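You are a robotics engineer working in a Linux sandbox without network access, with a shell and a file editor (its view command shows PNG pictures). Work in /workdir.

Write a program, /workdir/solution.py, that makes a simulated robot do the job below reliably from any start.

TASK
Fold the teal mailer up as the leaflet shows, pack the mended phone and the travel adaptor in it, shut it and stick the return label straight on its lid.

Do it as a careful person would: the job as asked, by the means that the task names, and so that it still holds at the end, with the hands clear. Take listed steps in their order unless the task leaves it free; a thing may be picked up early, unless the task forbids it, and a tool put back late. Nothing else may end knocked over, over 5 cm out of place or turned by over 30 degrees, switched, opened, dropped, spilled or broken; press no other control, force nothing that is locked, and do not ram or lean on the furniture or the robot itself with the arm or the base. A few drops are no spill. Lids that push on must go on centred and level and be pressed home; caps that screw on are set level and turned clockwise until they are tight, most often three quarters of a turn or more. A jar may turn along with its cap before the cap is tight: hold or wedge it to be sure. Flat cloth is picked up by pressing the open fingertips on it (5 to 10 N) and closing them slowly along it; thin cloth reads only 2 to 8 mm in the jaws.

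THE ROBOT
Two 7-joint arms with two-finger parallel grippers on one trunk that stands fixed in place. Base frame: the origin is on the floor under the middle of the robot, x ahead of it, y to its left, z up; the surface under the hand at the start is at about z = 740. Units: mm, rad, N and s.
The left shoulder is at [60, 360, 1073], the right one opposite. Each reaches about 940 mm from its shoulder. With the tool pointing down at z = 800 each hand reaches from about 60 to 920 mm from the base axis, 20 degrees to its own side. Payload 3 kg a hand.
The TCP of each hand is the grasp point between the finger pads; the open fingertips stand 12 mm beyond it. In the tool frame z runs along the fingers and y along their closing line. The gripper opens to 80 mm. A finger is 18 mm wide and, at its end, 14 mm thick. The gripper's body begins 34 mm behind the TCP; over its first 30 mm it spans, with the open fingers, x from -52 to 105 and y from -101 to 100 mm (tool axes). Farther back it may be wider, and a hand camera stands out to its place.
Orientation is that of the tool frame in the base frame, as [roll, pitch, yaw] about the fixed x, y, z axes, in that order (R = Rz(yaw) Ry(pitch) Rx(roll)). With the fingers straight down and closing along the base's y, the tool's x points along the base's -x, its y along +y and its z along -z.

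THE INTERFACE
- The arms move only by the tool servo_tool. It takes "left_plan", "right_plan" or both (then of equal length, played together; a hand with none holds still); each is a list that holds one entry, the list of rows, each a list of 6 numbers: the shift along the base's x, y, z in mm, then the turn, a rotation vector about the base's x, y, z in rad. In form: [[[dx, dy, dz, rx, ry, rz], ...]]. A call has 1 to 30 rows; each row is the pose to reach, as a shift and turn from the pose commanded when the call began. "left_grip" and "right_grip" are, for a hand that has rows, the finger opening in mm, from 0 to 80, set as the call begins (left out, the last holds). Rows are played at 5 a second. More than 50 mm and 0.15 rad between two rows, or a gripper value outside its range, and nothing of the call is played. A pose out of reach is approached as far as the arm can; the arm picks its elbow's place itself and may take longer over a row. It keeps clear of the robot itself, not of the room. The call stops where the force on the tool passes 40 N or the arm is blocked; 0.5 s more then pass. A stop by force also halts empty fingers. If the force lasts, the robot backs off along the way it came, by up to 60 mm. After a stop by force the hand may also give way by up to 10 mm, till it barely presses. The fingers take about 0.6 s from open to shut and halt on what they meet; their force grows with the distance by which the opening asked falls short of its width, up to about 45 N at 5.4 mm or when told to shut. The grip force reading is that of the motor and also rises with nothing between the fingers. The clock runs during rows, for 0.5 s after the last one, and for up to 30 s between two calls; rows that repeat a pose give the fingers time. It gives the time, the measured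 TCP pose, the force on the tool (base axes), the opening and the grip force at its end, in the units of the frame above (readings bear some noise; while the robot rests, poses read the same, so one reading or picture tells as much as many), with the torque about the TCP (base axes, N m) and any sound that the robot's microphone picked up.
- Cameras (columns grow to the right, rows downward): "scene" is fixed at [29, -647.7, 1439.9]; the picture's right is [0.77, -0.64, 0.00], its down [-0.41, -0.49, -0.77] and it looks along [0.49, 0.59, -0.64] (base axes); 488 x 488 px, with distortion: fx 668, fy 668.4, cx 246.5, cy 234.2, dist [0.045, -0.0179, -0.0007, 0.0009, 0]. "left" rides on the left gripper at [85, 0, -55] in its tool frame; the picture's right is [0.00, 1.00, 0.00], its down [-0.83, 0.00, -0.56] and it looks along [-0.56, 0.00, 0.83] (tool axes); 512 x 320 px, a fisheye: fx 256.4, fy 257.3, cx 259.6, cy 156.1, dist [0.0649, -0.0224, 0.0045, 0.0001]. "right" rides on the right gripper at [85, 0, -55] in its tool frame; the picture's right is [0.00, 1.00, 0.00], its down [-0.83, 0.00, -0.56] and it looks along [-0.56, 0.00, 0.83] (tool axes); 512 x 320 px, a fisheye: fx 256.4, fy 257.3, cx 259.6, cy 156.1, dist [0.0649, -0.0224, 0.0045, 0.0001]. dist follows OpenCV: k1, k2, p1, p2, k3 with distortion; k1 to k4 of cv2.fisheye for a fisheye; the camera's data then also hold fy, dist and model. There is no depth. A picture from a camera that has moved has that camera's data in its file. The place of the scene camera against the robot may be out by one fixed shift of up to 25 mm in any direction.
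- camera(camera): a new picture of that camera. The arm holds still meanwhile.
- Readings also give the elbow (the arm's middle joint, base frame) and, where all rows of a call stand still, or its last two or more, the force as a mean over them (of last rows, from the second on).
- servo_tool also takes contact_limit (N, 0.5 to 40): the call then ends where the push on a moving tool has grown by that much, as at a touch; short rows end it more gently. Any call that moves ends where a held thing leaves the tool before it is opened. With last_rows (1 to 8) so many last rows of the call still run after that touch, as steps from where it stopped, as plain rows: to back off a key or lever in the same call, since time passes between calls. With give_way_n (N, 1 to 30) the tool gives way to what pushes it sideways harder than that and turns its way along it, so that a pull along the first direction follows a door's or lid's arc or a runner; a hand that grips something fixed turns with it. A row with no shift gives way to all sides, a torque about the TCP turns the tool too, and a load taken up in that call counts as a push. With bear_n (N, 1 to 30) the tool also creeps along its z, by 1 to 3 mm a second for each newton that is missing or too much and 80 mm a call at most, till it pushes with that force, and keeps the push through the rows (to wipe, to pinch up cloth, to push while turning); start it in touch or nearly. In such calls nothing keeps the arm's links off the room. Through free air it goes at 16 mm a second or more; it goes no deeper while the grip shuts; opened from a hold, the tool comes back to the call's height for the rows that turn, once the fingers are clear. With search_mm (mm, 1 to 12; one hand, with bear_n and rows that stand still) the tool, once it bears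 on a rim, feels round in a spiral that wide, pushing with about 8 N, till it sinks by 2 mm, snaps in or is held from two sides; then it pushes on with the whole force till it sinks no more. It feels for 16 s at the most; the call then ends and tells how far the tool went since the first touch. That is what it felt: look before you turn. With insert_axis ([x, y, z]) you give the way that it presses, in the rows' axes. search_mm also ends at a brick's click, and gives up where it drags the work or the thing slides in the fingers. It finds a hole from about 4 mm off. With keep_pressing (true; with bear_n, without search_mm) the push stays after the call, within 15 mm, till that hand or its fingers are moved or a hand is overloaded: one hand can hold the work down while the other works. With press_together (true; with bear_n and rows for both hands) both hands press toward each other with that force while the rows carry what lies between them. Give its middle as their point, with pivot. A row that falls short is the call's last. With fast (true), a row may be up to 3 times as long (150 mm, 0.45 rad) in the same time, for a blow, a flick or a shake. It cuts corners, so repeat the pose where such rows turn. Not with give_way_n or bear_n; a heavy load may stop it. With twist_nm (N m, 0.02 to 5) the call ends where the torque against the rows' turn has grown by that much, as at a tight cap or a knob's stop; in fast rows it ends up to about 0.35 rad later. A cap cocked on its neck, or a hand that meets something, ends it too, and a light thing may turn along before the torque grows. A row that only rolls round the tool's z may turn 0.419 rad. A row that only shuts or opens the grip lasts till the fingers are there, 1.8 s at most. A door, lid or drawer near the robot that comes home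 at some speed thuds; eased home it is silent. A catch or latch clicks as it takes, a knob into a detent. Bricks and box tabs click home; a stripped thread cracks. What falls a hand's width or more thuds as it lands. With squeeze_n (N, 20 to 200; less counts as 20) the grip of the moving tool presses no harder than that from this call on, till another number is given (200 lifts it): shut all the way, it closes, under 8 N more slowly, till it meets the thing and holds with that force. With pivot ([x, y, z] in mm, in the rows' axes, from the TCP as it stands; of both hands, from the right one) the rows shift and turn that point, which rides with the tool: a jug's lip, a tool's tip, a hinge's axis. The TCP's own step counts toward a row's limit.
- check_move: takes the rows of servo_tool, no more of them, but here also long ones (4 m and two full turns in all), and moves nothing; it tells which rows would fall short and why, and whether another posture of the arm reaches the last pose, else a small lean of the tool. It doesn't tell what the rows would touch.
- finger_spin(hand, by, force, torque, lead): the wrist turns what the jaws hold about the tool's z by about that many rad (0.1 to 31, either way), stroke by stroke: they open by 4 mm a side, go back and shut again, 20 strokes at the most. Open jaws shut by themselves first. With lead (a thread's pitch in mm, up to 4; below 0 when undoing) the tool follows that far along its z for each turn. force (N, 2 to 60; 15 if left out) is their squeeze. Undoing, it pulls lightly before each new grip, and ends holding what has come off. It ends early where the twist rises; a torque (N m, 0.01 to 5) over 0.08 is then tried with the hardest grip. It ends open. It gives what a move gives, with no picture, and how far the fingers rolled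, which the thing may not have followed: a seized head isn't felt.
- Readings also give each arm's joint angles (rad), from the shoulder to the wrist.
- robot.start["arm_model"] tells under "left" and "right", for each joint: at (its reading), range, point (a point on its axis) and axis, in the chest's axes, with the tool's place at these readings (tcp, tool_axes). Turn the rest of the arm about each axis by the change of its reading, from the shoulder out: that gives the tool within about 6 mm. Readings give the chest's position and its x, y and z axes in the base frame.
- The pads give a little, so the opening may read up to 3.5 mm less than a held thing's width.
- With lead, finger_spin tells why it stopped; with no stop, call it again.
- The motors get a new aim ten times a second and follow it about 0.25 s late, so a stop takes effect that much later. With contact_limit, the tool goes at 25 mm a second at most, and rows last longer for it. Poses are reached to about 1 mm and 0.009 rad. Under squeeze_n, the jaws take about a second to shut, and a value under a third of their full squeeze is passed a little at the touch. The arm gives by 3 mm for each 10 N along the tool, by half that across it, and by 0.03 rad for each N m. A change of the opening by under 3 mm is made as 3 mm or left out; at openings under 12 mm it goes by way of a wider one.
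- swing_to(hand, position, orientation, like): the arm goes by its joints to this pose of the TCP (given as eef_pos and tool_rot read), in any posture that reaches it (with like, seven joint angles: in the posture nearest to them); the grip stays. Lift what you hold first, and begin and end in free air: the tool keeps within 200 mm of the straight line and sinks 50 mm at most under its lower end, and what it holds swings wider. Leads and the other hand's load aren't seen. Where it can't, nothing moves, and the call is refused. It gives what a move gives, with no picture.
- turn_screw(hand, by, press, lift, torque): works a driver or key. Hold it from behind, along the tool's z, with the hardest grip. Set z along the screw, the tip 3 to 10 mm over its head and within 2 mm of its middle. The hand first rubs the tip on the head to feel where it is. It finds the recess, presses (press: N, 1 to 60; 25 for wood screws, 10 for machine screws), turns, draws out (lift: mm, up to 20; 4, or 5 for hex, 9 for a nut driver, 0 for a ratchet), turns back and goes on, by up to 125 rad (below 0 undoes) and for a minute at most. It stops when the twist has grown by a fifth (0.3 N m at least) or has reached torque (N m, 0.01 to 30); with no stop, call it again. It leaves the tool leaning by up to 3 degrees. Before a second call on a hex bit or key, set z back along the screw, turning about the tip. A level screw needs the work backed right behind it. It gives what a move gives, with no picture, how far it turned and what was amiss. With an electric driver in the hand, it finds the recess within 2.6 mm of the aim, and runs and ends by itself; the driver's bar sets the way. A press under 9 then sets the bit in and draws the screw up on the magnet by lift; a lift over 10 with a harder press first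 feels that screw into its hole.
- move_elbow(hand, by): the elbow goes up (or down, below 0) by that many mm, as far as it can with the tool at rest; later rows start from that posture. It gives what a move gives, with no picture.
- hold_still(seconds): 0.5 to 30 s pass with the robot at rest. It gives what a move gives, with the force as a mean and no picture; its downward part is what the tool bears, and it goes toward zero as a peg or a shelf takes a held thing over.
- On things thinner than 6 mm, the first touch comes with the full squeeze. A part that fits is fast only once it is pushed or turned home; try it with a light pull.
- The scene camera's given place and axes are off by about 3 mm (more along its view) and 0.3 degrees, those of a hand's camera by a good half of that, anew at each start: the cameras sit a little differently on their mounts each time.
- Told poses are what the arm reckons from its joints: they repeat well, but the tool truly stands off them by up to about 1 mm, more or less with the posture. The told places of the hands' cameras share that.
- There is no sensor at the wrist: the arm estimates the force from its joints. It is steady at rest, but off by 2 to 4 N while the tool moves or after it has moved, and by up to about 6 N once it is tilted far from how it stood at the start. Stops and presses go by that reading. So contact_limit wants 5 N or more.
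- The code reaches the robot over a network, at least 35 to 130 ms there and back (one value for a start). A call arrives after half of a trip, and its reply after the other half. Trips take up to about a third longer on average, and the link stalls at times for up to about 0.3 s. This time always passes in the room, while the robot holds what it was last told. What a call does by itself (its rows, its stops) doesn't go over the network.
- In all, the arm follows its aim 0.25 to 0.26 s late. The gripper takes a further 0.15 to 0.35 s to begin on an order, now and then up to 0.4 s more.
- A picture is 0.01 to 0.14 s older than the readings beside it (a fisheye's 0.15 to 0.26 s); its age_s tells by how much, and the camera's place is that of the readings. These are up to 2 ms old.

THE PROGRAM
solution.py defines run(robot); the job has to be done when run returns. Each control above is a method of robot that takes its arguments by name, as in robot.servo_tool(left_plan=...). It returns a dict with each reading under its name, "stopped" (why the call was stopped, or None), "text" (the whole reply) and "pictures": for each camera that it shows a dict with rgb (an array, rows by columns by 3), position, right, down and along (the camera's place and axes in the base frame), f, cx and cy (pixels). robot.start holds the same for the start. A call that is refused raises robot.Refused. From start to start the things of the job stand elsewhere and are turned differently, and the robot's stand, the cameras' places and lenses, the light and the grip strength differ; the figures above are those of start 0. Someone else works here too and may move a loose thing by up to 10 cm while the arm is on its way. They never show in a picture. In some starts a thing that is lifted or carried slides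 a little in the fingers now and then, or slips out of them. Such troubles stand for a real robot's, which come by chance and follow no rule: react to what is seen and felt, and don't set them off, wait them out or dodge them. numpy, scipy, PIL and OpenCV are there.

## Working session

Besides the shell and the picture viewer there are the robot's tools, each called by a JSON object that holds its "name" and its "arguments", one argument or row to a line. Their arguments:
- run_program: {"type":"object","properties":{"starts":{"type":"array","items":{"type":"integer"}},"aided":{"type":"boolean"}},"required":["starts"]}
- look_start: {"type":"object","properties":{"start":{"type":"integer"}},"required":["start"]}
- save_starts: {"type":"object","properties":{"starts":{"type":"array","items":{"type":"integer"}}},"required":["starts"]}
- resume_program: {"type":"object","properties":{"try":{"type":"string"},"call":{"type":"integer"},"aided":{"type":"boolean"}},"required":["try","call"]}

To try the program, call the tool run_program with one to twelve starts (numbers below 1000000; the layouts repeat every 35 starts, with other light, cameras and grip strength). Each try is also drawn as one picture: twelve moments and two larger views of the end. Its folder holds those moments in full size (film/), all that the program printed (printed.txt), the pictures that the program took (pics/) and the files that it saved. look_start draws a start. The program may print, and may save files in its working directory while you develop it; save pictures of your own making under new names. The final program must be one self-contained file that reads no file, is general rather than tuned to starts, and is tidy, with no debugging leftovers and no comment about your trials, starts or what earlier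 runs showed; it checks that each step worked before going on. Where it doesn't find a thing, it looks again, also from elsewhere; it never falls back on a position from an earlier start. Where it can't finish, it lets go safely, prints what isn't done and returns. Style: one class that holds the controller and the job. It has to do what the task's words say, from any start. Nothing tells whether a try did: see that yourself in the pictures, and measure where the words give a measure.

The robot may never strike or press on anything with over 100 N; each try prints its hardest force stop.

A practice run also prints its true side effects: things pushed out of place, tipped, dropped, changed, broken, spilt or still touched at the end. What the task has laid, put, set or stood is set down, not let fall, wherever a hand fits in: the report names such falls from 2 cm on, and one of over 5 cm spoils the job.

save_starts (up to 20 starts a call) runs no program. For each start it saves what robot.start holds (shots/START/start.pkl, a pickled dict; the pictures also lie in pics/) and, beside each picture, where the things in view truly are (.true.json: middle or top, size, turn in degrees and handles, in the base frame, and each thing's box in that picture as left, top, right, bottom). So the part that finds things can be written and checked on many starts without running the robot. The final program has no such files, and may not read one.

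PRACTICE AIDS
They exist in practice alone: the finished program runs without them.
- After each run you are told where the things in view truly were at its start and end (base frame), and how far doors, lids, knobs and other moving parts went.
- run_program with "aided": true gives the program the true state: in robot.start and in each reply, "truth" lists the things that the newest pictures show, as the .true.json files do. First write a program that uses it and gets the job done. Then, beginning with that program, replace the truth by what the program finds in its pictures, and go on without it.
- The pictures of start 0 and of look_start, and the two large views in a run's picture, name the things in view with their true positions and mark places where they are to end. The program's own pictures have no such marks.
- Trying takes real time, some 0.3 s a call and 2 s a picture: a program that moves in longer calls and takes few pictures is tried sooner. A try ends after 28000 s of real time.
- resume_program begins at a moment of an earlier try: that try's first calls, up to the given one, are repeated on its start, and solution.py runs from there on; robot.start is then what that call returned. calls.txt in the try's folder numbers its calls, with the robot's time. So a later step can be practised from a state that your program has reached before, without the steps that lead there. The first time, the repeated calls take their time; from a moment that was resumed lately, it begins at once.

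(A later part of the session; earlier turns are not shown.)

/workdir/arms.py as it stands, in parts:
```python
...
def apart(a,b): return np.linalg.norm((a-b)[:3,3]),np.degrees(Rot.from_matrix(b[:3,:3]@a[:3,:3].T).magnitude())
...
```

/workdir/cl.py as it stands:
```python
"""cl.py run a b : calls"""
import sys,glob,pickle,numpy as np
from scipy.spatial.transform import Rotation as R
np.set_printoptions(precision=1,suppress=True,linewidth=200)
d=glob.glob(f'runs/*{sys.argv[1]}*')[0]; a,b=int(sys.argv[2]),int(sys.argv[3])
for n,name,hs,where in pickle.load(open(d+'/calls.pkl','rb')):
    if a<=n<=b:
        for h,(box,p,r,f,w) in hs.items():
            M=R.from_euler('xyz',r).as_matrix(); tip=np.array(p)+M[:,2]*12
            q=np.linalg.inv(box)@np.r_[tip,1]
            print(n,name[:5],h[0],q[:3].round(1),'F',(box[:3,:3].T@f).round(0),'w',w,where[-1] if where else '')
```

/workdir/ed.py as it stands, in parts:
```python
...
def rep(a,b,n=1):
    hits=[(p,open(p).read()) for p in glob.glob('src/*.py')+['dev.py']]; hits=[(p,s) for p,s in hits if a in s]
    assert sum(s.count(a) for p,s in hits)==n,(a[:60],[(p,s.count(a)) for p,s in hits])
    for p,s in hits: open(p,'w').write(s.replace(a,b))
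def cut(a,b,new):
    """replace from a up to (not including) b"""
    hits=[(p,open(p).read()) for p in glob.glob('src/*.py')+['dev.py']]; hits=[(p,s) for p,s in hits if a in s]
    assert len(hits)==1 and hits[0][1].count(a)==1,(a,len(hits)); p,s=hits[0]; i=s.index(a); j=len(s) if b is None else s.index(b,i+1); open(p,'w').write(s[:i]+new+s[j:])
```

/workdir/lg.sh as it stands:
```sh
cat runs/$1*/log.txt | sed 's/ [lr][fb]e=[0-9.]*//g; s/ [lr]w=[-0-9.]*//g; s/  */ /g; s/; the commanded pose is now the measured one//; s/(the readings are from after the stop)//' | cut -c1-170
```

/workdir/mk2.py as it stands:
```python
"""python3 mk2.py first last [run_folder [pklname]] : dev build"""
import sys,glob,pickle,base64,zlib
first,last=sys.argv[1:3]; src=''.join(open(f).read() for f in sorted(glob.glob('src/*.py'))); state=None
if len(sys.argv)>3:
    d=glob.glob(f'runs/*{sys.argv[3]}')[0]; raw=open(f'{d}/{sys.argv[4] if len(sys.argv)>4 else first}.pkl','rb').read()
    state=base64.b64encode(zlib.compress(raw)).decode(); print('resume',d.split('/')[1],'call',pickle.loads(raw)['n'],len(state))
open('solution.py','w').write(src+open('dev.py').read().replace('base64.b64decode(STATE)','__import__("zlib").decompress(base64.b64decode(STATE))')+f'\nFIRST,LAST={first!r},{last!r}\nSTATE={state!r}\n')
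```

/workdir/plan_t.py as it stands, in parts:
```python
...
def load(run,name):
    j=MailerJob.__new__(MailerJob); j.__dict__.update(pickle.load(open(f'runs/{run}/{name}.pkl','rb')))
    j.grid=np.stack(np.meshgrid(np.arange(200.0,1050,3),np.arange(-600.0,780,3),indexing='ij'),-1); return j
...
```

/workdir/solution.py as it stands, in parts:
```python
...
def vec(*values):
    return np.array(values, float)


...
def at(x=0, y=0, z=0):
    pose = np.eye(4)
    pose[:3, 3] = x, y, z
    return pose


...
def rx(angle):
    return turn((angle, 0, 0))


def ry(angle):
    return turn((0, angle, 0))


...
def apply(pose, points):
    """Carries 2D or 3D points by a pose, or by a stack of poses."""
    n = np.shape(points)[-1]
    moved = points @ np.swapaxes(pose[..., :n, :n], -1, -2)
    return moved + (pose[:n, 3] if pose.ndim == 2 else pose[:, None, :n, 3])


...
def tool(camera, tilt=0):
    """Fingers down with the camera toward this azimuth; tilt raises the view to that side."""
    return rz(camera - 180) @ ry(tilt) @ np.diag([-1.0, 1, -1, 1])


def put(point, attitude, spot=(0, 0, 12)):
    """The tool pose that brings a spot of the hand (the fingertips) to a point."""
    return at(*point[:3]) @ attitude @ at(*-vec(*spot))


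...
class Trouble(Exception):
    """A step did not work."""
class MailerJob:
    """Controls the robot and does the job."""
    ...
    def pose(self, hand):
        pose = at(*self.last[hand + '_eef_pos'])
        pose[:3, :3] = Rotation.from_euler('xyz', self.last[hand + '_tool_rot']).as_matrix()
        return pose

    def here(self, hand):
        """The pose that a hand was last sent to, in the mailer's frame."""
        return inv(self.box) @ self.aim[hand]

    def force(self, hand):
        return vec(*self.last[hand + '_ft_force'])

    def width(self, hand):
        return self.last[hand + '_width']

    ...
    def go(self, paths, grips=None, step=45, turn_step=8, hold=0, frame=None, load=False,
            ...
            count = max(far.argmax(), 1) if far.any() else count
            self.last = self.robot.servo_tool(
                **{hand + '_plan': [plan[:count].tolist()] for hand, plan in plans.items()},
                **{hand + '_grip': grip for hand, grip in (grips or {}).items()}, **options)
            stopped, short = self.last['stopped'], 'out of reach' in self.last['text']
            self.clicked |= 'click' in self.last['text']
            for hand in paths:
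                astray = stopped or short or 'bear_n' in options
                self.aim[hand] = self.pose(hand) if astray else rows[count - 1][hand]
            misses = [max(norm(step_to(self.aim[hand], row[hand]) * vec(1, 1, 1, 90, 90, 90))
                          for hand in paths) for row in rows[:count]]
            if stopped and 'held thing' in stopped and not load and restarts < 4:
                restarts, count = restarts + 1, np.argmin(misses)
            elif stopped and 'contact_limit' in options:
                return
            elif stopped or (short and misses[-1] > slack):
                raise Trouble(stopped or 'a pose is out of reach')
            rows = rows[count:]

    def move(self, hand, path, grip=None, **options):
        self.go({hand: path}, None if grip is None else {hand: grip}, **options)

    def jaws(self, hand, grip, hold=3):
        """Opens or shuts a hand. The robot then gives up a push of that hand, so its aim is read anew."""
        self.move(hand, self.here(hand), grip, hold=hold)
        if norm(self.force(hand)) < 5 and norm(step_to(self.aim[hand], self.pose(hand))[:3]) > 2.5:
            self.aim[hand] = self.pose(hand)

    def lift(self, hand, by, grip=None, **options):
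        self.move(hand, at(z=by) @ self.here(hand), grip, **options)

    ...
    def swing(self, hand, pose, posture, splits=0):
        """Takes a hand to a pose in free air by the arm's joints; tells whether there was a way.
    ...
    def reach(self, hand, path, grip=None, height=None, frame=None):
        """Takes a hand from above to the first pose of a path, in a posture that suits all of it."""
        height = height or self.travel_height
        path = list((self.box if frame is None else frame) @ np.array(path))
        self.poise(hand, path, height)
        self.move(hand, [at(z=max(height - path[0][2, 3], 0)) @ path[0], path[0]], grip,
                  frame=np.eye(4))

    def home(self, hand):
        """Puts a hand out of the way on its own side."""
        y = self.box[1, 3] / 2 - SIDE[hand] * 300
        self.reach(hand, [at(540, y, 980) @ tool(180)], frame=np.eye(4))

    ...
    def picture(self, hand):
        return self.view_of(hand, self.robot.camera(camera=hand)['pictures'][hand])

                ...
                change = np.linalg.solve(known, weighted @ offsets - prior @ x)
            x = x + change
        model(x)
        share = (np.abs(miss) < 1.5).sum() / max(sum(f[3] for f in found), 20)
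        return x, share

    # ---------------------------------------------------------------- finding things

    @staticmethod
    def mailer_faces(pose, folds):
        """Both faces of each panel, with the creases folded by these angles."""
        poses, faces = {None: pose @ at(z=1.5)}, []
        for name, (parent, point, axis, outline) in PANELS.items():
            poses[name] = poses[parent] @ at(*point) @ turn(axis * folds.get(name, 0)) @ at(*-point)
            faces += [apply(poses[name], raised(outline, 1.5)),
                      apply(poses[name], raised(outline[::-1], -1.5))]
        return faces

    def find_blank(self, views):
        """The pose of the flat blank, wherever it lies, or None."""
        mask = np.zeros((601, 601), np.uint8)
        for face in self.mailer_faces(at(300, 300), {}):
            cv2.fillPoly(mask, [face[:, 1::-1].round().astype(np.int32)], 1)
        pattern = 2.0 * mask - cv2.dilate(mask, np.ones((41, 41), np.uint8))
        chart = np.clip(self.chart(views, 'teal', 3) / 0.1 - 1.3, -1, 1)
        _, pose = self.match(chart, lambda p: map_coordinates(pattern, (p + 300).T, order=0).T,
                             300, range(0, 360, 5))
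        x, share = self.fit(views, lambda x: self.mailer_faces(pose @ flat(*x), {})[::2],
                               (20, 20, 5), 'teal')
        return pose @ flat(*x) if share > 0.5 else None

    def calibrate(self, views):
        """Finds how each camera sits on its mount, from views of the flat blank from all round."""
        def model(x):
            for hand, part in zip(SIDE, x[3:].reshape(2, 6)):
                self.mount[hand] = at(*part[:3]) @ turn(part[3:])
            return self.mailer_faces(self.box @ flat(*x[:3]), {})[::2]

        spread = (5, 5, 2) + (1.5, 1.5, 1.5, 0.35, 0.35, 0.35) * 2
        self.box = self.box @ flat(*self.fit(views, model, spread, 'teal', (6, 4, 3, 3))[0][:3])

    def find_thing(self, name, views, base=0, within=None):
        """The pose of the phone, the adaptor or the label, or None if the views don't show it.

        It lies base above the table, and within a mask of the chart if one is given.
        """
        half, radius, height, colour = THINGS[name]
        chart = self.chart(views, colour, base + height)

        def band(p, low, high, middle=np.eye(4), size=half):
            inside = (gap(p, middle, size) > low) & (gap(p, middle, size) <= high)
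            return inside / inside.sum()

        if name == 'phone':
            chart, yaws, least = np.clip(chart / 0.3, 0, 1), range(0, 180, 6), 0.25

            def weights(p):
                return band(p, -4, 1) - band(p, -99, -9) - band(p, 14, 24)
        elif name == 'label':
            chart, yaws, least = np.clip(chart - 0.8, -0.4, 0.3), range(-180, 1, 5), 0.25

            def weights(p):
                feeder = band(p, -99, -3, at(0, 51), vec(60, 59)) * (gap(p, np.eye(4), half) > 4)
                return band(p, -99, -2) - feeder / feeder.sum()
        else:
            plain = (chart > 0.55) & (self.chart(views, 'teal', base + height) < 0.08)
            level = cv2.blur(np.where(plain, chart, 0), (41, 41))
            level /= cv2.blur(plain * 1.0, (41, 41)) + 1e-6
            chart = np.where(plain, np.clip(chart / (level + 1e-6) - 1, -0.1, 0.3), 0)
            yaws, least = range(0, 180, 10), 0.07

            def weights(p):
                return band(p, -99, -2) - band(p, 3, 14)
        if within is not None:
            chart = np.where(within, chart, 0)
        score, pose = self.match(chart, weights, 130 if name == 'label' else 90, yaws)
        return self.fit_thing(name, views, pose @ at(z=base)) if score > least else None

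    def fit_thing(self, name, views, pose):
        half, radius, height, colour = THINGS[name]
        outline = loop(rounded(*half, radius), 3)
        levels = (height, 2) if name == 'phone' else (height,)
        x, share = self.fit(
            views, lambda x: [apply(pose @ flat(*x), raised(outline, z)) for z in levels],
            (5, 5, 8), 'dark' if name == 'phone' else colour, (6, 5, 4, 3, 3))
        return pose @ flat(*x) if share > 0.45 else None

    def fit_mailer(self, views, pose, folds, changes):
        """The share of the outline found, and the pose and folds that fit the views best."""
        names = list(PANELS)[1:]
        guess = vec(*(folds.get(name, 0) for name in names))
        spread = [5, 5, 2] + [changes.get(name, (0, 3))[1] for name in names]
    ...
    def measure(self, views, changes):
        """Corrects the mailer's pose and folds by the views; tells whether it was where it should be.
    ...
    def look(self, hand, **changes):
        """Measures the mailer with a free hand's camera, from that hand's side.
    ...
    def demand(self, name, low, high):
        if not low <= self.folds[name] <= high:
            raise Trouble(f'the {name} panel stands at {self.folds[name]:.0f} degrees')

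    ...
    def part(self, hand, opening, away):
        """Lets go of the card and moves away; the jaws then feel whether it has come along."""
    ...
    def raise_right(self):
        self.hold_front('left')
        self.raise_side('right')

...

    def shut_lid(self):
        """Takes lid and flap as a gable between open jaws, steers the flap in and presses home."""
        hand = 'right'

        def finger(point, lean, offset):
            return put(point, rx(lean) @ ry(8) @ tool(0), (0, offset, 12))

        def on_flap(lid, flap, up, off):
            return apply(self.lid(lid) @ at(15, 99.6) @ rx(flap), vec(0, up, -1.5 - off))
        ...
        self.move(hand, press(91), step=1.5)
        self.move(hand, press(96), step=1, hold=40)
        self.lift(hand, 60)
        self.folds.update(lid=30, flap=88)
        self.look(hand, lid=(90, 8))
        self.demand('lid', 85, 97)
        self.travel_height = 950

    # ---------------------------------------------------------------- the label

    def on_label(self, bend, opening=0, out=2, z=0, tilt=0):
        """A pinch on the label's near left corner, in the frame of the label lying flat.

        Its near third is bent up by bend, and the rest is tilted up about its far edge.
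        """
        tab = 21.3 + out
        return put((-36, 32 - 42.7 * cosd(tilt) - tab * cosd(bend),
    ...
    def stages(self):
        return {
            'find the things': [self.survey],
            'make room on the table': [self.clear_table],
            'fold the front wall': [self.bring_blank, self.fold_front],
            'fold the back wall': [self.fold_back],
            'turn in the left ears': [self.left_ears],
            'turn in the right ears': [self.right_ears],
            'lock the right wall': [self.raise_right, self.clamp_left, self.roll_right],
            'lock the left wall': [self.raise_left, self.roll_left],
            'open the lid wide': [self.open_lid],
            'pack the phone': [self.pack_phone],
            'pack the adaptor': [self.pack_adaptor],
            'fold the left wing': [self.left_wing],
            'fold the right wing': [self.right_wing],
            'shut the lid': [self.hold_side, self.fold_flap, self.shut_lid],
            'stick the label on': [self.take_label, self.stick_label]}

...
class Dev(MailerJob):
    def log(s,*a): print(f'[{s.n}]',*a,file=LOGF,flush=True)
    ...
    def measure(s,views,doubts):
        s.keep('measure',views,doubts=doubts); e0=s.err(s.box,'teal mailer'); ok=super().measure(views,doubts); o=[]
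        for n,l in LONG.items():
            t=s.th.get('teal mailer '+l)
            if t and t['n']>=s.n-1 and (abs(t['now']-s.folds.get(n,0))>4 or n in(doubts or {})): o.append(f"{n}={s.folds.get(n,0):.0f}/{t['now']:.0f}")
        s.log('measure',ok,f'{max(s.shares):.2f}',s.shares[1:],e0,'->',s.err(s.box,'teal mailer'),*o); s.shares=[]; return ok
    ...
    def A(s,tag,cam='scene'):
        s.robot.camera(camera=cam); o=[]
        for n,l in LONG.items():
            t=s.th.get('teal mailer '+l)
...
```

View /workdir/v/a.png

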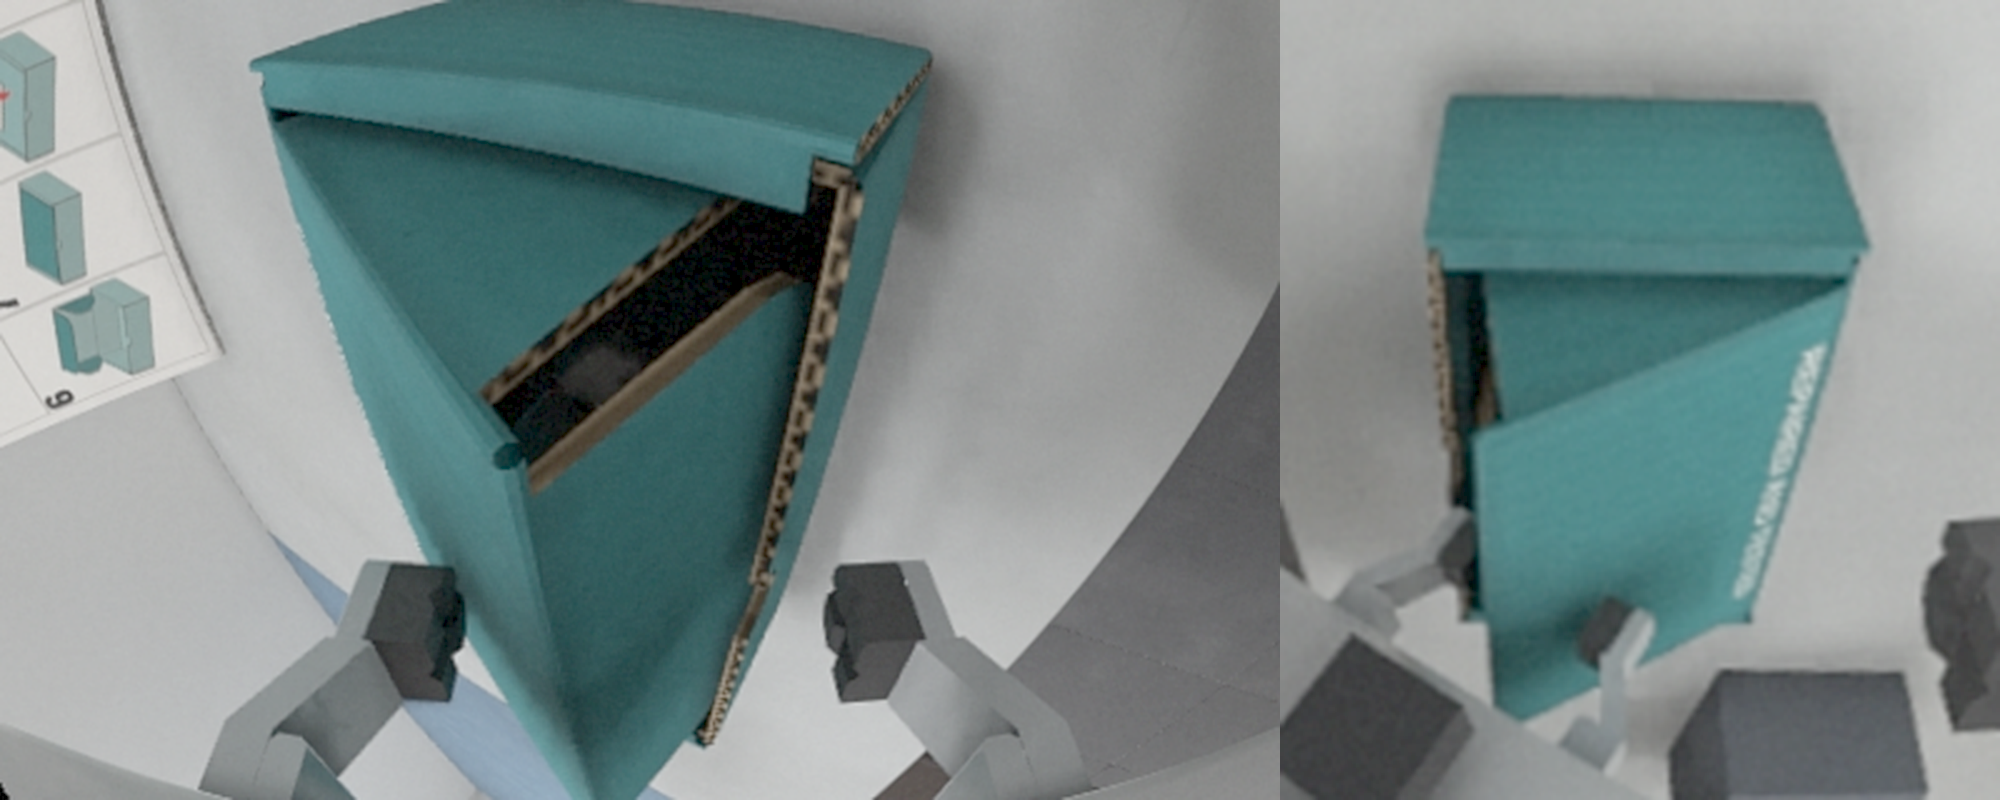

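```bash
cd /workdir; cat ed.py; python3 - <<'E'
exec(open('ed.py').read())
rep('''        self.aim[hand] = self.pose(hand)
        if self.last['stopped']:
            raise Trouble(self.last['stopped'])
        return True
''','''        self.aim[hand] = self.pose(hand)
        if 'held thing' in (self.last['stopped'] or ''):
            return self.swing(hand, pose, posture, splits)
        if self.last['stopped']:
            raise Trouble(self.last['stopped'])
        return True
''')
cut('''    def shut_lid(self):''','''    # ---------------------------------------------------------------- the label''','''    @staticmethod
    def finger(point, lean, offset):
        """The right hand leaning to the front, with a spot between its fingertips at a point."""
        return put(point, rx(lean) @ ry(8) @ tool(0), (0, offset, 12))

    def on_flap(self, lid, flap, up, off=0):
        return apply(self.lid(lid) @ at(15, 99.6) @ rx(flap), vec(0, up, -1.5 - off))

    def gable(self, lid, span=38, opening=None, flap=119):
        """Open jaws astride the flap's crease, where lid and flap are span apart."""
        lean = max(lid - 30, lid / 2 - 12, -12)
        a = np.radians(lid - lean)
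        b = np.radians(180 - flap) - a
        depth = (span - 1.5 / np.cos(a) - 1.5 / np.cos(b)) / (np.tan(a) + np.tan(b))
        return self.finger(self.on_flap(lid, flap, depth / np.cos(b) + 1.5 * np.tan(b)), lean,
                           (opening or span) / 2)

    def on_lid(self, lid, opening=62):
        return self.finger(apply(self.lid(lid), vec(15, 68, -1.5)), 30, -opening / 2)

    def bend_flap_in(self):
        """Sweeps the flap down with one finger, till lid and flap stand as a gable in the jaws."""
        hand = 'right'

        def sweep(lid, flap, off=0):
            over = lid + flap > 90
            return self.finger(self.on_flap(lid, flap, 49 - 11 * over, off), 0, 45 - 12 * over)

        self.move(hand, at(z=40) @ sweep(-35, 66, 8), 64)
        self.move(hand, [sweep(-35, 66, 8), sweep(-26, 78), sweep(-18, 90)], step=8)
        self.move(hand, [sweep(-20, 105), sweep(-25, 115)], step=6)
        self.move(hand, [self.gable(-12, 38, 64, 118), self.gable(0, 38, 64)], step=5)
        for opening in (50, 38):
            self.move(hand, self.gable(0, 38, opening), opening, step=3, hold=2)
        self.part('left', 28, at(0, -12, 36) @ self.here('left'))
        self.move('left', at(-70, -38, 24) @ self.here('left'), step=20)

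    def tuck_flap(self):
        """Steers the flap down behind the front wall, with the left camera watching."""
        hand = 'right'
        self.reach('left', [at(-150, -20, 200) @ tool(180, -5)], 80)
        self.folds['flap'] = 119
        for lids in ((10, 20, 30), (40, 50), (56, 62), (62,)):
            self.move(hand, [self.gable(lid) for lid in lids], step=8, turn_step=4)
            self.folds['lid'] = lids[-1]
            self.measure([self.picture('left')], {'lid': (lids[-1], 6), 'flap': (119, 6)})
        self.home('left')
        self.sink_flap()

    def sink_flap(self):
        hand = 'right'
        for _ in range(4):
            for lid, span in ((64, 34), (66.5, 30), (69, 26)):
                self.move(hand, self.gable(lid, span), span, step=2, hold=1)
            self.move(hand, self.on_lid(72, 44), 44, step=3)
            self.move(hand, [self.on_lid(75), self.on_lid(84)], 62, step=3, contact_limit=12)
            if not self.last['stopped']:
                self.folds.update(lid=84, flap=92)
                return
            self.move(hand, self.gable(62, 38, 62), step=4)
            self.move(hand, self.gable(62), 38, step=3, hold=2)
        raise Trouble('the flap catches')

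    def press_lid(self):
        hand = 'right'
        if self.here(hand)[2, 3] > 90:
            self.reach(hand, [self.on_lid(self.folds['lid'] - 12), self.on_lid(96)], 62)
            self.move(hand, self.on_lid(86), step=3)
        self.move(hand, self.on_lid(91), step=1.5)
        self.move(hand, self.on_lid(96), step=1, hold=40)
        self.lift(hand, 60)
        self.look(hand, lid=(90, 8), flap=(88, 3))
        self.demand('lid', 85, 97)
        self.travel_height = 950

''')
rep('''            'shut the lid': [self.hold_side, self.fold_flap, self.shut_lid],
''','''            'tuck the flap in': [self.hold_side, self.fold_flap, self.bend_flap_in, self.tuck_flap],
            'press the lid home': [self.press_lid],
''')
E
cat > exp.py <<'E'

def experiment(s):
    def L(t,h='left'): s.log(t,'w',s.width(h),'gf',s.last[h+'_grasp_force'],'F',s.force(h),round(s.last['clock'],1))
    if s.last['clock']<600:
        s.box=BOX22; s.A('start'); L('')
        s.jaws('left',8); L('8'); s.A('')
        s.jaws('left',0); L('0'); s.A('')
        s.lift('left',3,0,hold=3); L('lift'); s.A('')
        s.move('left',at(y=6)@s.here('left'),step=3); L('in'); s.A('')
        s.jaws('left',14); L('14'); s.A('')
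        s.jaws('left',0); L('0'); s.A('')
    else:
        s.aim['right']=s.box@s.gable(62)
        s.home('left'); s.A('start')
        m=s.move
        def mv(*a,**k): m(*a,**k); s.A('')
        s.move=mv
        s.sink_flap(); s.press_lid()
E
python3 - <<'E'
import pickle
b=pickle.load(open('/workdir/runs/134_start22/raise_right.pkl','rb'))['box']
open('/workdir/exp.py','a').write(f'BOX22=np.array({b.tolist()})\n')
E
python3 mk2.py experiment experiment 134_start18 recover && cat exp.py >> solution.py; python3 -c "import ast;ast.parse(open('solution.py').read())"
```

```text
"""helpers for editing src"""
import glob
def rep(a,b,n=1):
    hits=[(p,open(p).read()) for p in glob.glob('src/*.py')+['dev.py']]; hits=[(p,s) for p,s in hits if a in s]
    assert sum(s.count(a) for p,s in hits)==n,(a[:60],[(p,s.count(a)) for p,s in hits])
    for p,s in hits: open(p,'w').write(s.replace(a,b))
def cut(a,b,new):
    """replace from a up to (not including) b"""
    hits=[(p,open(p).read()) for p in glob.glob('src/*.py')+['dev.py']]; hits=[(p,s) for p,s in hits if a in s]
    assert len(hits)==1 and hits[0][1].count(a)==1,(a,len(hits)); p,s=hits[0]; i=s.index(a); j=len(s) if b is None else s.index(b,i+1); open(p,'w').write(s[:i]+new+s[j:])
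resume 134_start18 call 625 277544
```

{"name": "resume_program", "arguments": {
  "try": "134_start22",
  "call": 239,
  "aided": true
}}

```text
start 22: the program ran to its end; ended at 418 s after 13 calls; force stops 0; side effects: ret box front is still touched; picture: runs/135_start22/film.png
truly, at the start (base frame, mm): teal mailer middle [492.0, -27.0, 741.0], turned -78.0 degrees; mended phone middle [698.0, 176.0, 748.0], turned -167.0 degrees; teal mailer inside top [496.0, -26.0, 743.0], turned -78.0 degrees; travel adaptor middle [561.0, 293.0, 751.0], turned 45.0 degrees; return label middle [519.0, -379.0, 815.0], turned -78.0 degrees; teal mailer left back ear middle [550.0, 95.0, 741.0], turned to 0.0 degrees (shut 90.0, open 0.0); teal mailer left inner wall middle [454.0, 158.0, 741.0], turned to -0.0 degrees (shut 90.0, open 0.0); teal mailer left lid wing middle [633.0, 105.0, 741.0], turned to 0.0 degrees (shut 90.0, open 0.0); teal mailer left wall top middle [461.0, 125.0, 741.0], turned to -0.0 degrees (shut 90.0, open 0.0); teal mailer left outer wall middle [468.0, 91.0, 741.0], turned to -0.0 degrees (shut 90.0, open 0.0); label feeder middle [569.0, -369.0, 777.0], turned -78.0 degrees; teal mailer right inner wall middle [531.0, -212.0, 741.0], turned to -0.0 degrees (shut 90.0, open 0.0); teal mailer right back ear middle [594.0, -115.0, 741.0], turned to 0.0 degrees (shut 90.0, open 0.0); teal mailer right wall top middle [524.0, -178.0, 741.0], turned to -0.0 degrees (shut 90.0, open 0.0); teal mailer right lid wing middle [674.0, -91.0, 741.0], turned to 0.0 degrees (shut 90.0, open 0.0); teal mailer right outer wall middle [517.0, -144.0, 741.0], turned to -0.0 degrees (shut 90.0, open 0.0)
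truly, at the end (base frame, mm): teal mailer middle [547.0, 142.0, 746.0], turned -86.0 degrees; mended phone middle [784.0, 423.0, 748.0], turned -90.0 degrees; teal mailer inside top [551.0, 143.0, 747.0], turned -86.0 degrees; travel adaptor middle [778.0, 324.0, 751.0], turned 90.0 degrees; return label middle [519.0, -379.0, 815.0], turned -78.0 degrees; teal mailer left front ear middle [505.0, 228.0, 785.0], turned to 81.9 degrees (shut 90.0, open 0.0); teal mailer front wall middle [489.0, 138.0, 781.0], turned to 73.1 degrees (shut 90.0, open 0.0); teal mailer left outer wall middle [538.0, 262.0, 747.0], turned to 0.5 degrees (shut 90.0, open 0.0); teal mailer left back ear middle [584.0, 233.0, 778.0], turned to 83.2 degrees (shut 90.0, open 0.0); teal mailer left wall top middle [536.0, 297.0, 747.0], turned to -0.0 degrees (shut 90.0, open 0.0); teal mailer back wall middle [612.0, 147.0, 770.0], turned to 70.0 degrees (shut 90.0, open 0.0); teal mailer left inner wall middle [534.0, 331.0, 747.0], turned to -0.0 degrees (shut 90.0, open 0.0); teal mailer right front ear middle [518.0, 52.0, 785.0], turned to 82.3 degrees (shut 90.0, open 0.0); teal mailer right inner wall middle [565.0, -14.0, 818.0], turned to 1.3 degrees (shut 90.0, open 0.0); teal mailer right wall top middle [561.0, 8.0, 793.0], turned to 1.2 degrees (shut 90.0, open 0.0); teal mailer left lid wing middle [641.0, 249.0, 843.0], turned to -3.3 degrees (shut 90.0, open 0.0)
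truly, parts that move: teal mailer left back ear turns from 90 (shut) to 0 (open) degrees: 0 at the start, 0 to 143.6 on the way, 83.2 at the end; teal mailer left inner wall turns from 90 (shut) to 0 (open) degrees: -0 at the start, -0 to -0 on the way, -0 at the end; teal mailer left lid wing turns from 90 (shut) to 0 (open) degrees: 0 at the start, -15.4 to 2.7 on the way, -3.3 at the end; teal mailer left wall top turns from 90 (shut) to 0 (open) degrees: -0 at the start, -0 to -0 on the way, -0 at the end; teal mailer left outer wall turns from 90 (shut) to 0 (open) degrees: -0 at the start, -0 to 4.4 on the way, 0.5 at the end; teal mailer right inner wall turns from 90 (shut) to 0 (open) degrees: -0 at the start, -0 to 3.4 on the way, 1.3 at the end; teal mailer right back ear turns from 90 (shut) to 0 (open) degrees: 0 at the start, -2 to 144.8 on the way, 89.3 at the end; teal mailer right wall top turns from 90 (shut) to 0 (open) degrees: -0 at the start, -0 to 4.5 on the way, 1.2 at the end
The mailer is folded, packed, shut and labelled.
```

{"name": "resume_program", "arguments": {
  "try": "134_start18",
  "call": 614,
  "aided": true
}}

```text
start 18: the program crashed; ended at 1067 s after 63 calls; force stops 4, the hardest at 52 N; side effects: ret box lid is still touched; ret box flap is still touched; picture: runs/136_start18/film.png
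truly, at the start (base frame, mm): teal mailer middle [627.0, 129.0, 741.0], turned -161.0 degrees; mended phone middle [738.0, 386.0, 748.0], turned -52.0 degrees; teal mailer inside top [628.0, 126.0, 743.0], turned -161.0 degrees; travel adaptor middle [432.0, 356.0, 751.0], turned -173.0 degrees; return label middle [591.0, -208.0, 815.0], turned -98.0 degrees; teal mailer right back ear middle [552.0, 17.0, 741.0], turned to 0.0 degrees (shut 90.0, open 0.0); teal mailer right lid wing middle [587.0, -59.0, 741.0], turned to 0.0 degrees (shut 90.0, open 0.0); teal mailer right inner wall middle [449.0, 67.0, 741.0], turned to -0.0 degrees (shut 90.0, open 0.0); teal mailer right wall top middle [481.0, 78.0, 741.0], turned to -0.0 degrees (shut 90.0, open 0.0); teal mailer right outer wall middle [514.0, 90.0, 741.0], turned to -0.0 degrees (shut 90.0, open 0.0); label feeder middle [642.0, -215.0, 777.0], turned -98.0 degrees; teal mailer lid middle [681.0, -26.0, 741.0], turned to -0.0 degrees (shut 90.0, open 0.0); teal mailer back wall middle [654.0, 51.0, 741.0], turned to -0.0 degrees (shut 90.0, open 0.0); teal mailer right front ear middle [498.0, 171.0, 741.0], turned to -0.0 degrees (shut 90.0, open 0.0); teal mailer tuck flap middle [707.0, -99.0, 741.0], turned to -0.0 degrees (shut 90.0, open 0.0); teal mailer front wall middle [599.0, 207.0, 741.0], turned to 0.0 degrees (shut 90.0, open 0.0)
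truly, at the end (base frame, mm): teal mailer middle [518.0, 102.0, 741.0], turned -75.0 degrees; mended phone middle [515.0, 113.0, 751.0], turned -165.0 degrees; teal mailer inside top [522.0, 103.0, 743.0], turned -75.0 degrees; travel adaptor middle [515.0, 138.0, 770.0], turned 16.0 degrees; return label middle [591.0, -208.0, 815.0], turned -98.0 degrees; teal mailer lid middle [538.0, 108.0, 845.0], turned to 35.3 degrees (shut 90.0, open 0.0); teal mailer tuck flap middle [487.0, 94.0, 868.0], turned to 89.7 degrees (shut 90.0, open 0.0); teal mailer right lid wing middle [540.0, 28.0, 831.0], turned to 89.6 degrees (shut 90.0, open 0.0); teal mailer right wall top middle [540.0, 20.0, 805.0], turned to 89.0 degrees (shut 90.0, open 0.0); teal mailer front wall middle [468.0, 89.0, 773.0], turned to 89.4 degrees (shut 90.0, open 0.0); teal mailer left lid wing middle [501.0, 177.0, 831.0], turned to 91.0 degrees (shut 90.0, open 0.0); teal mailer back wall middle [567.0, 115.0, 773.0], turned to 91.2 degrees (shut 90.0, open 0.0); teal mailer right inner wall middle [539.0, 24.0, 774.0], turned to 90.4 degrees (shut 90.0, open 0.0); teal mailer right outer wall middle [541.0, 17.0, 773.0], turned to 89.6 degrees (shut 90.0, open 0.0); teal mailer right front ear middle [512.0, 13.0, 772.0], turned to 89.4 degrees (shut 90.0, open 0.0); teal mailer left wall top middle [497.0, 185.0, 805.0], turned to 89.7 degrees (shut 90.0, open 0.0)
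truly, parts that move: teal mailer right back ear turns from 90 (shut) to 0 (open) degrees: 0 at the start, -0.8 to 144.3 on the way, 89.5 at the end; teal mailer right lid wing turns from 90 (shut) to 0 (open) degrees: 0 at the start, -17.6 to 172 on the way, 89.6 at the end; teal mailer right inner wall turns from 90 (shut) to 0 (open) degrees: -0 at the start, -0.2 to 109.6 on the way, 90.4 at the end; teal mailer right wall top turns from 90 (shut) to 0 (open) degrees: -0 at the start, -0 to 99.1 on the way, 89 at the end; teal mailer right outer wall turns from 90 (shut) to 0 (open) degrees: -0 at the start, -2.1 to 90.4 on the way, 89.6 at the end; teal mailer lid turns from 90 (shut) to 0 (open) degrees: -0 at the start, -65.4 to 66.6 on the way, 35.3 at the end; teal mailer back wall turns from 90 (shut) to 0 (open) degrees: -0 at the start, -0.3 to 137.8 on the way, 91.2 at the end; teal mailer right front ear turns from 90 (shut) to 0 (open) degrees: -0 at the start, -0.5 to 137.4 on the way, 89.4 at the end
Trouble while trying to experiment: the flap catches
Traceback (most recent call last):
  File "solution.py", line 1913, in run
    try: j.work(); j.save('end')
         ~~~~~~^^
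  File "solution.py", line 1809, in work
    if not self.attempt(name, steps):
           ~~~~~~~~~~~~^^^^^^^^^^^^^
  File "solution.py", line 1798, in attempt
    self.recover()
    ~~~~~~~~~~~~^^
  File "solution.py", line 1905, in recover
    s.save('recover'); s.log('recover'); super().recover()
    ~~~~~~^^^^^^^^^^^
  File "solution.py", line 1908, in save
    pickle.dump({n:v for n,v in s.__dict__.items() if n not in('robot','last','grid','calls','began')},open(n+'.pkl','wb'))
    ~~~~~~~~~~~^^^^^^^^^^^^^^^^^^^^^^^^^^^^^^^^^^^^^^^^^^^^^^^^^^^^^^^^^^^^^^^^^^^^^^^^^^^^^^^^^^^^^^^^^^^^^^^^^^^^^^^^^^^^
AttributeError: Can't get local object 'experiment.<locals>.mv'
```

```bash
cd /workdir; cat runs/135*/log.txt | cut -c1-200; echo; sh lg.sh 136 | head -40
```

```text
[626] start F=89.1 b=70.9 lfe=82.0 lbe=83.4 lw=-3.3 rfe=84.9 (-2.3 -3.3 0.1) l[-53.1 -49.1  35.1] F2 w3 r[174.5 -85.4 150.1] F1 w0
[626]  w 2.9 gf 23.5 F [-0.4  1.3  0.7] 403.3
[627] 8 w 8.7 gf 2.5 F [-1.3  1.2 -0.6] 405.3
[628]  F=70.1 b=70.2 lfe=82.0 lbe=83.4 lw=-3.3 rfe=82.4 (1.1 -18.5 -4.9) l[-53.2 -49.1  35.3] F2 w9 r[174.6 -85.3 150. ] F1 w0
[629] 0 w 2.9 gf 22.6 F [-0.4  0.   1.5] 407.4
[630]  F=87.9 b=70.4 lfe=81.9 lbe=83.3 lw=-3.3 rfe=83.6 (-2.3 -2.3 0.1) l[-53.2 -49.1  35.2] F2 w3 r[174.6 -85.3 150. ] F1 w0
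[631] lift w 2.9 gf 23.0 F [-1.3  0.5  1.2] 408.8
[632]  F=86.2 b=70.4 lfe=81.9 lbe=83.3 lw=-3.3 rfe=82.4 (-2.3 -2.3 0.1) l[-53.3 -48.9  38.2] F2 w3 r[174.6 -85.3 150. ] F2 w0
[633] in w 2.9 gf 22.6 F [-0.6 -0.3  1.7] 409.8
[634]  F=86.4 b=70.5 lfe=81.9 lbe=83.3 lw=-3.3 rfe=82.4 (-2.3 -8.3 0.1) l[-53.3 -43.4  37.8] F2 w3 r[174.7 -85.3 150. ] F1 w0
[635] 14 w 14.4 gf 0.8 F [-1.1 -0.3  0.9] 411.6
[636]  F=57.6 b=70.1 lfe=81.9 lbe=83.3 rfe=82.4 ro=45.5 (-4.5 -22.5 2.1) l[-53.3 -43.4  37.8] F1 w14 r[174.6 -85.3 150. ] F2 w0
[637] 0 w 6.7 gf 4.5 F [ 0.  -0.1  1.2] 417.8
[638]  F=73.1 b=70.0 lfe=81.9 lbe=83.2 lw=-3.3 rfe=82.3 (-0.7 -19.3 -3.9) l[-53.2 -43.1  37.7] F1 w7 r[174.8 -85.3 150. ] F2 w0

[630] start F=90.3 b=91.2 l=60.6 K=121.1 ro=89.6 rt=89.3 ri=90.0 (2.4 0.0 -0.0) l[-248.3 0.1 227.8] F1 w80 r[ 13.7 -22.2 86.6] F3 w38
[631] # ['stopped in row 3 (right hand): the held thing left the tool']
[633] F=90.3 b=91.2 l=61.3 K=125.1 ro=89.6 rt=89.3 ri=90.0 (1.3 2.0 -0.0) l[-248.2 0.1 227.9] F1 w80 r[ 15. -24.6 87.7] F3 w34
[634] # ['stopped in row 3 (right hand): the held thing left the tool']
[636] F=90.3 b=91.2 l=63.4 K=129.8 ro=89.6 rt=89.3 ri=90.0 (0.2 4.0 1.0) l[-248.2 0.2 227.9] F1 w80 r[ 15. -27. 86.7] F3 w30
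[638] F=90.3 b=91.2 l=65.3 K=134.2 ro=89.6 rt=89.3 ri=90.0 (0.2 6.0 1.0) l[-248.2 0.2 227.9] F1 w80 r[ 14.9 -29.4 85.5] F3 w27
[640] F=86.3 b=90.6 l=65.1 K=114.5 ro=89.6 rt=89.3 ri=90.0 (0.2 6.0 1.0) l[-248.1 0. 228. ] F1 w80 r[ 15. -30.6 81.5] F14 w43
[641] # ["stopped in row 5 (right hand): the force on the tool changed by as much as was asked; the commanded pose now lies on the row's line, as far along as the tool go
[642] F=85.7 b=91.0 l=66.3 K=118.9 ro=89.6 rt=89.3 ri=90.1 (-0.2 15.0 1.0) l[-248.2 0.1 227.9] F1 w80 r[ 14.4 -36.1 80.2] F6 w62
[644] F=89.3 b=90.1 l=41.9 K=80.1 ro=89.6 rt=89.3 ri=90.1 (2.5 1.8 -4.0) l[-248.2 0.1 227.9] F1 w80 r[ 16.4 -11.6 91.1] F1 w62
[646] F=89.4 b=91.2 l=36.1 K=91.0 ro=89.6 rt=89.3 ri=90.1 (3.1 13.8 -4.0) l[-248.1 -0.1 228. ] F1 w80 r[ 16.2 -16.5 96.3] F24 w48
[648] F=89.4 b=91.2 l=37.5 K=91.4 ro=89.6 rt=89.3 ri=90.1 (3.2 15.8 -4.0) l[-248. 0. 228.] F1 w80 r[ 15.8 -19.2 94.9] F20 w48
[650] F=89.4 b=91.2 l=39.2 K=91.8 ro=89.6 rt=89.3 ri=90.1 (3.4 18.8 -4.0) l[-248. 0. 228.] F1 w80 r[ 15.8 -22.5 93.3] F20 w48
[652] F=89.4 b=91.2 l=40.8 K=92.3 ro=89.6 rt=89.3 ri=90.1 (3.6 22.8 -4.0) l[-248.1 0. 228. ] F1 w80 r[ 15.6 -26.6 91.9] F18 w48
[654] F=89.4 b=89.6 l=42.6 K=84.9 ro=89.6 rt=89.3 ri=90.1 (3.6 22.8 -4.0) l[-247.9 -0.4 228.3] F1 w80 r[ 15.6 -29.2 92.3] F36 w52
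[655] # ["stopped in row 3 (right hand): the force on the tool changed by as much as was asked; the commanded pose now lies on the row's line, as far along as the tool go
[656] F=88.9 b=89.2 l=46.6 K=79.4 ro=89.5 rt=89.2 ri=90.2 (2.6 22.9 -4.0) l[-248.1 -0.1 228. ] F1 w80 r[ 14.9 -34.5 87.2] F4 w62
[658] F=89.2 b=89.3 l=42.8 K=80.0 ro=89.6 rt=89.2 ri=90.2 (1.2 4.8 -11.0) l[-248.2 0.1 227.9] F1 w80 r[ 15.6 -10.1 90.8] F1 w62
[660] F=89.4 b=91.2 l=34.9 K=91.2 ro=89.6 rt=89.2 ri=90.2 (2.4 15.8 -12.0) l[-248. -0.1 228. ] F1 w80 r[ 15.2 -14.4 96.3] F23 w51
[662] F=89.4 b=91.2 l=36.1 K=91.6 ro=89.6 rt=89.2 ri=90.2 (3.8 17.6 -12.0) l[-248.1 0. 228. ] F1 w80 r[ 15.3 -17. 95.2] F20 w50
[664] F=89.4 b=91.2 l=37.7 K=92.3 ro=89.6 rt=89.2 ri=90.2 (4.2 21.6 -11.0) l[-248.1 0. 228. ] F2 w80 r[ 15.1 -20.7 93.7] F19 w50
[666] F=89.4 b=91.2 l=39.3 K=93.1 ro=89.6 rt=89.2 ri=90.2 (4.9 25.5 -11.0) l[-248.2 0. 228. ] F2 w80 r[ 14.9 -25.1 92.1] F18 w49
[668] F=89.4 b=89.9 l=39.4 K=87.0 ro=89.6 rt=89.2 ri=90.2 (5.9 25.3 -11.0) l[-247.9 -0.4 228.3] F2 w80 r[ 14.7 -26.6 93.9] F36 w53
[669] # ['stopped in row 2 (right hand): the force on the tool passed its limit at 46 N ']
[670] F=88.8 b=89.2 l=46.9 K=79.5 lt=89.8 ro=89.5 rt=89.1 ri=90.2 (5.9 23.3 -12.0) l[-248.1 0.2 227.9] F2 w80 r[ 14.1 -31.7 86.5] F5 w63
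[672] F=89.2 b=89.5 l=42.1 K=81.1 ro=89.6 rt=89.1 ri=90.3 (1.3 7.9 -15.0) l[-248.2 0.1 227.9] F2 w80 r[ 16.4 -10.9 91.7] F1 w62
[674] F=89.4 b=91.2 l=35.1 K=90.0 ro=89.6 rt=89.1 ri=90.3 (3.5 16.6 -15.0) l[-248.1 -0.1 228. ] F2 w80 r[ 15. -15.2 96.1] F23 w52
[676] F=89.4 b=91.2 l=35.9 K=90.6 ro=89.6 rt=89.1 ri=90.3 (3.9 19.6 -14.0) l[-248. 0. 228.] F2 w80 r[ 15. -18.4 95.2] F21 w51
[678] F=89.4 b=91.2 l=37.3 K=91.5 ro=89.6 rt=89.1 ri=90.3 (5.8 23.3 -14.0) l[-248.1 0. 228. ] F2 w80 r[ 15.1 -22. 94. ] F19 w50
[680] F=89.4 b=91.2 l=39.1 K=92.0 ro=89.6 rt=89.1 ri=90.3 (6.4 26.2 -14.0) l[-248.1 0. 228. ] F2 w80 r[ 15.3 -25.6 92.6] F17 w50
[682] F=89.4 b=90.4 l=39.3 K=85.4 ro=89.6 rt=89.1 ri=90.3 (5.8 25.3 -13.0) l[-247.9 -0.4 228.3] F2 w80 r[ 14.7 -27.9 93.4] F36 w54
[683] # ['stopped in row 3 (right hand): the force on the tool passed its limit at 47 N ']
[684] F=89.2 b=89.7 l=47.1 K=78.6 lt=89.7 ro=89.6 rt=89.0 ri=90.3 (5.6 24.4 -13.0) l[-247.9 0. 228. ] F2 w80 r[ 13.2 -32.9 86.5] F2 w62
[686] F=89.3 b=89.6 l=42.0 K=81.1 lt=89.7 ro=89.6 rt=89.0 ri=90.3 (0.5 8.1 -16.0) l[-248.2 0.1 227.9] F2 w80 r[ 15.8 -10.7 91.7] F3 w62
[688] F=89.4 b=91.2 l=35.3 K=89.7 lt=89.7 ro=89.6 rt=89.0 ri=90.4 (1.8 17.1 -16.0) l[-248.1 0. 228. ] F2 w80 r[ 15.3 -15.4 95.8] F22 w53
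```

```bash
cd /workdir; python3 - <<'E'
exec(open('ed.py').read())
cut('''    def gable(self, lid, span''','''    def bend_flap_in''','''    def gable(self, lid, opening=38, flap=119):
        """Open jaws astride the flap's crease, where lid and flap are 38 apart."""
        lean = lid / 2 - 12
        a = np.radians(lid - lean)
        b = np.radians(180 - flap) - a
        depth = (38 - 1.5 / np.cos(a) - 1.5 / np.cos(b)) / (np.tan(a) + np.tan(b))
        return self.finger(self.on_flap(lid, flap, depth / np.cos(b) + 1.5 * np.tan(b)), lean,
                           opening / 2)

    def on_lid(self, lid, opening=62):
        """The far finger on the lid, where it stands at the end of the gable's way."""
        return self.finger(apply(self.lid(lid), vec(15, 60.2, -1.5)), 22, -opening / 2)

''')
rep('''[self.gable(-12, 38, 64, 118), self.gable(0, 38, 64)]''','''[self.gable(-12, 64, 118), self.gable(0, 64)]''')
rep('''self.gable(0, 38, opening), opening''','''self.gable(0, opening), opening''')
cut('''    def tuck_flap(self):''','''    def press_lid''','''    def tuck_flap(self):
        """Steers the flap down behind the front wall, with the left camera watching.

        It is kept off that wall till its tip is past the thumb notch, where it could catch.
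        """
        hand = 'right'

        def watch(lid):
            self.folds.update(lid=lid, flap=119)
            self.measure([self.picture('left')], {'lid': (lid, 6), 'flap': (119, 6)})

        self.reach('left', [at(-150, -20, 200) @ tool(180, -5)], 80)
        for lids in ((10, 20, 30), (40, 50), (56, 61)):
            self.move(hand, [self.gable(lid) for lid in lids], step=8, turn_step=4)
            watch(lids[-1])
        for deepest in (68, 69, 70):
            self.move(hand, [self.gable(64), self.gable(deepest)], step=3, turn_step=2)
            for opening in (46, 54, 62):
                self.move(hand, self.on_lid(deepest, opening), opening, step=2, hold=1)
            self.move(hand, [self.on_lid(76), self.on_lid(84)], step=3, contact_limit=12)
            if not self.last['stopped']:
                self.folds.update(lid=84, flap=92)
                self.home('left')
                return
            for opening in (62, 54, 46, 38):
                self.move(hand, self.on_lid(64, opening), opening, step=2, hold=1)
            watch(64)
        raise Trouble('the flap catches')

''')
E
cat > g2.py <<'E'
import glob,types
src=''.join(open(f).read() for f in sorted(glob.glob('src/*.py'))); exec(src)
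np.set_printoptions(precision=1,suppress=True)
j=MailerJob.__new__(MailerJob)
for l in (61,64,68,70):
    print(l,j.gable(l)[:3,3],j.on_lid(l,38)[:3,3],apply(j.gable(l),vec(0,19,12)),apply(j.gable(l),vec(0,33,12)),apply(j.gable(l),vec(0,-19,12)))
E
python3 g2.py
cat > exp.py <<'E'

def experiment(s):
    def L(t,h='left'): s.log(t,'w',s.width(h),'gf',s.last[h+'_grasp_force'],round(s.last['clock'],1))
    if s.last['clock']<600:
        s.box=BOX22; k=0
        for o in (8,14,8,8,14,11,6,6,14,8,14,11,6,8):
            s.jaws('left',o); L(o); s.jaws('left',0); L(' 0')
            for _ in range(3):
                if s.width('left')<4: break
                k+=1
                if k%3==1: s.jaws('left',0); L('  again')
                elif k%3==2: s.lift('left',1,0,hold=3); L('  lift'); s.lift('left',-1)
                else: s.jaws('left',s.width('left')+4); s.jaws('left',0); L('  reopen')
        s.A('')
    else:
        s.aim['right']=s.pose('right'); s.box=BOX18
        class D2(Dev):
            def move(s,h,*a,**k):
                super().move(h,*a,**k)
                if h=='right': s.A('')
        s.__class__=D2; s.attempt=None
        try: s.tuck_flap(); s.press_lid()
        except Trouble as e: s.log('T',e)
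        s.__class__=Dev; del s.attempt
E
python3 - <<'E'
import pickle
b=pickle.load(open('/workdir/runs/134_start22/raise_right.pkl','rb'))['box']
c=pickle.load(open('/workdir/runs/134_start18/shut_lid.pkl','rb'))['box']
open('/workdir/exp.py','a').write(f'BOX22=np.array({b.tolist()})\nBOX18=np.array({c.tolist()})\n')
E
python3 mk2.py experiment experiment 134_start18 shut_lid && cat exp.py >> solution.py; python3 cl.py 134_start18 598 607
```

```text
61 [ 16.7 -22.9 100.6] [ 16.7 -22.5  98.9] [ 15.  -37.1  83.3] [ 15.  -50.4  78.9] [15.  -1.1 95.4]
64 [ 16.7 -24.2  97.1] [ 16.7 -24.   96.1] [ 15.  -38.   79.4] [ 15.  -51.2  74.6] [15.  -2.3 92.4]
68 [ 16.7 -25.8  92.3] [ 16.7 -25.8  92.3] [ 15.  -39.   74.2] [ 15.  -51.9  69. ] [15.  -3.7 88.4]
70 [ 16.7 -26.5  89.9] [ 16.7 -26.6  90.4] [ 15.  -39.3  71.6] [ 15.  -52.2  66.1] [15.  -4.4 86.4]
resume 134_start18 call 589 277640
598 servo l [-85.3 -23.8  42.1] F [1. 1. 0.] w 28.2 release:1135
599 servo l [-84.9 -36.1  78.5] F [ 2.  0. -0.] w 28.2 part:1142
600 servo l [-84.8 -36.1  78.5] F [ 1.  0. -0.] w 0.0 part:1143
601 servo l [-155.2  -74.1  102.4] F [ 1.  1. -2.] w 0.0 shut_lid:1566
602 servo l [-155.   -74.   279.5] F [ 1.  1. -1.] w 0.0 rise:293
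603 swing l [-148.7  -20.2  278.3] F [ 0. -0. -1.] w 0.0 swing:377
605 servo l [-149.2  -19.3  188.2] F [0. 0. 0.] w 80.1 reach:416
606 servo r [ 14.6   0.8 123.2] F [1. 1. 1.] w 38.1 shut_lid:1570
```

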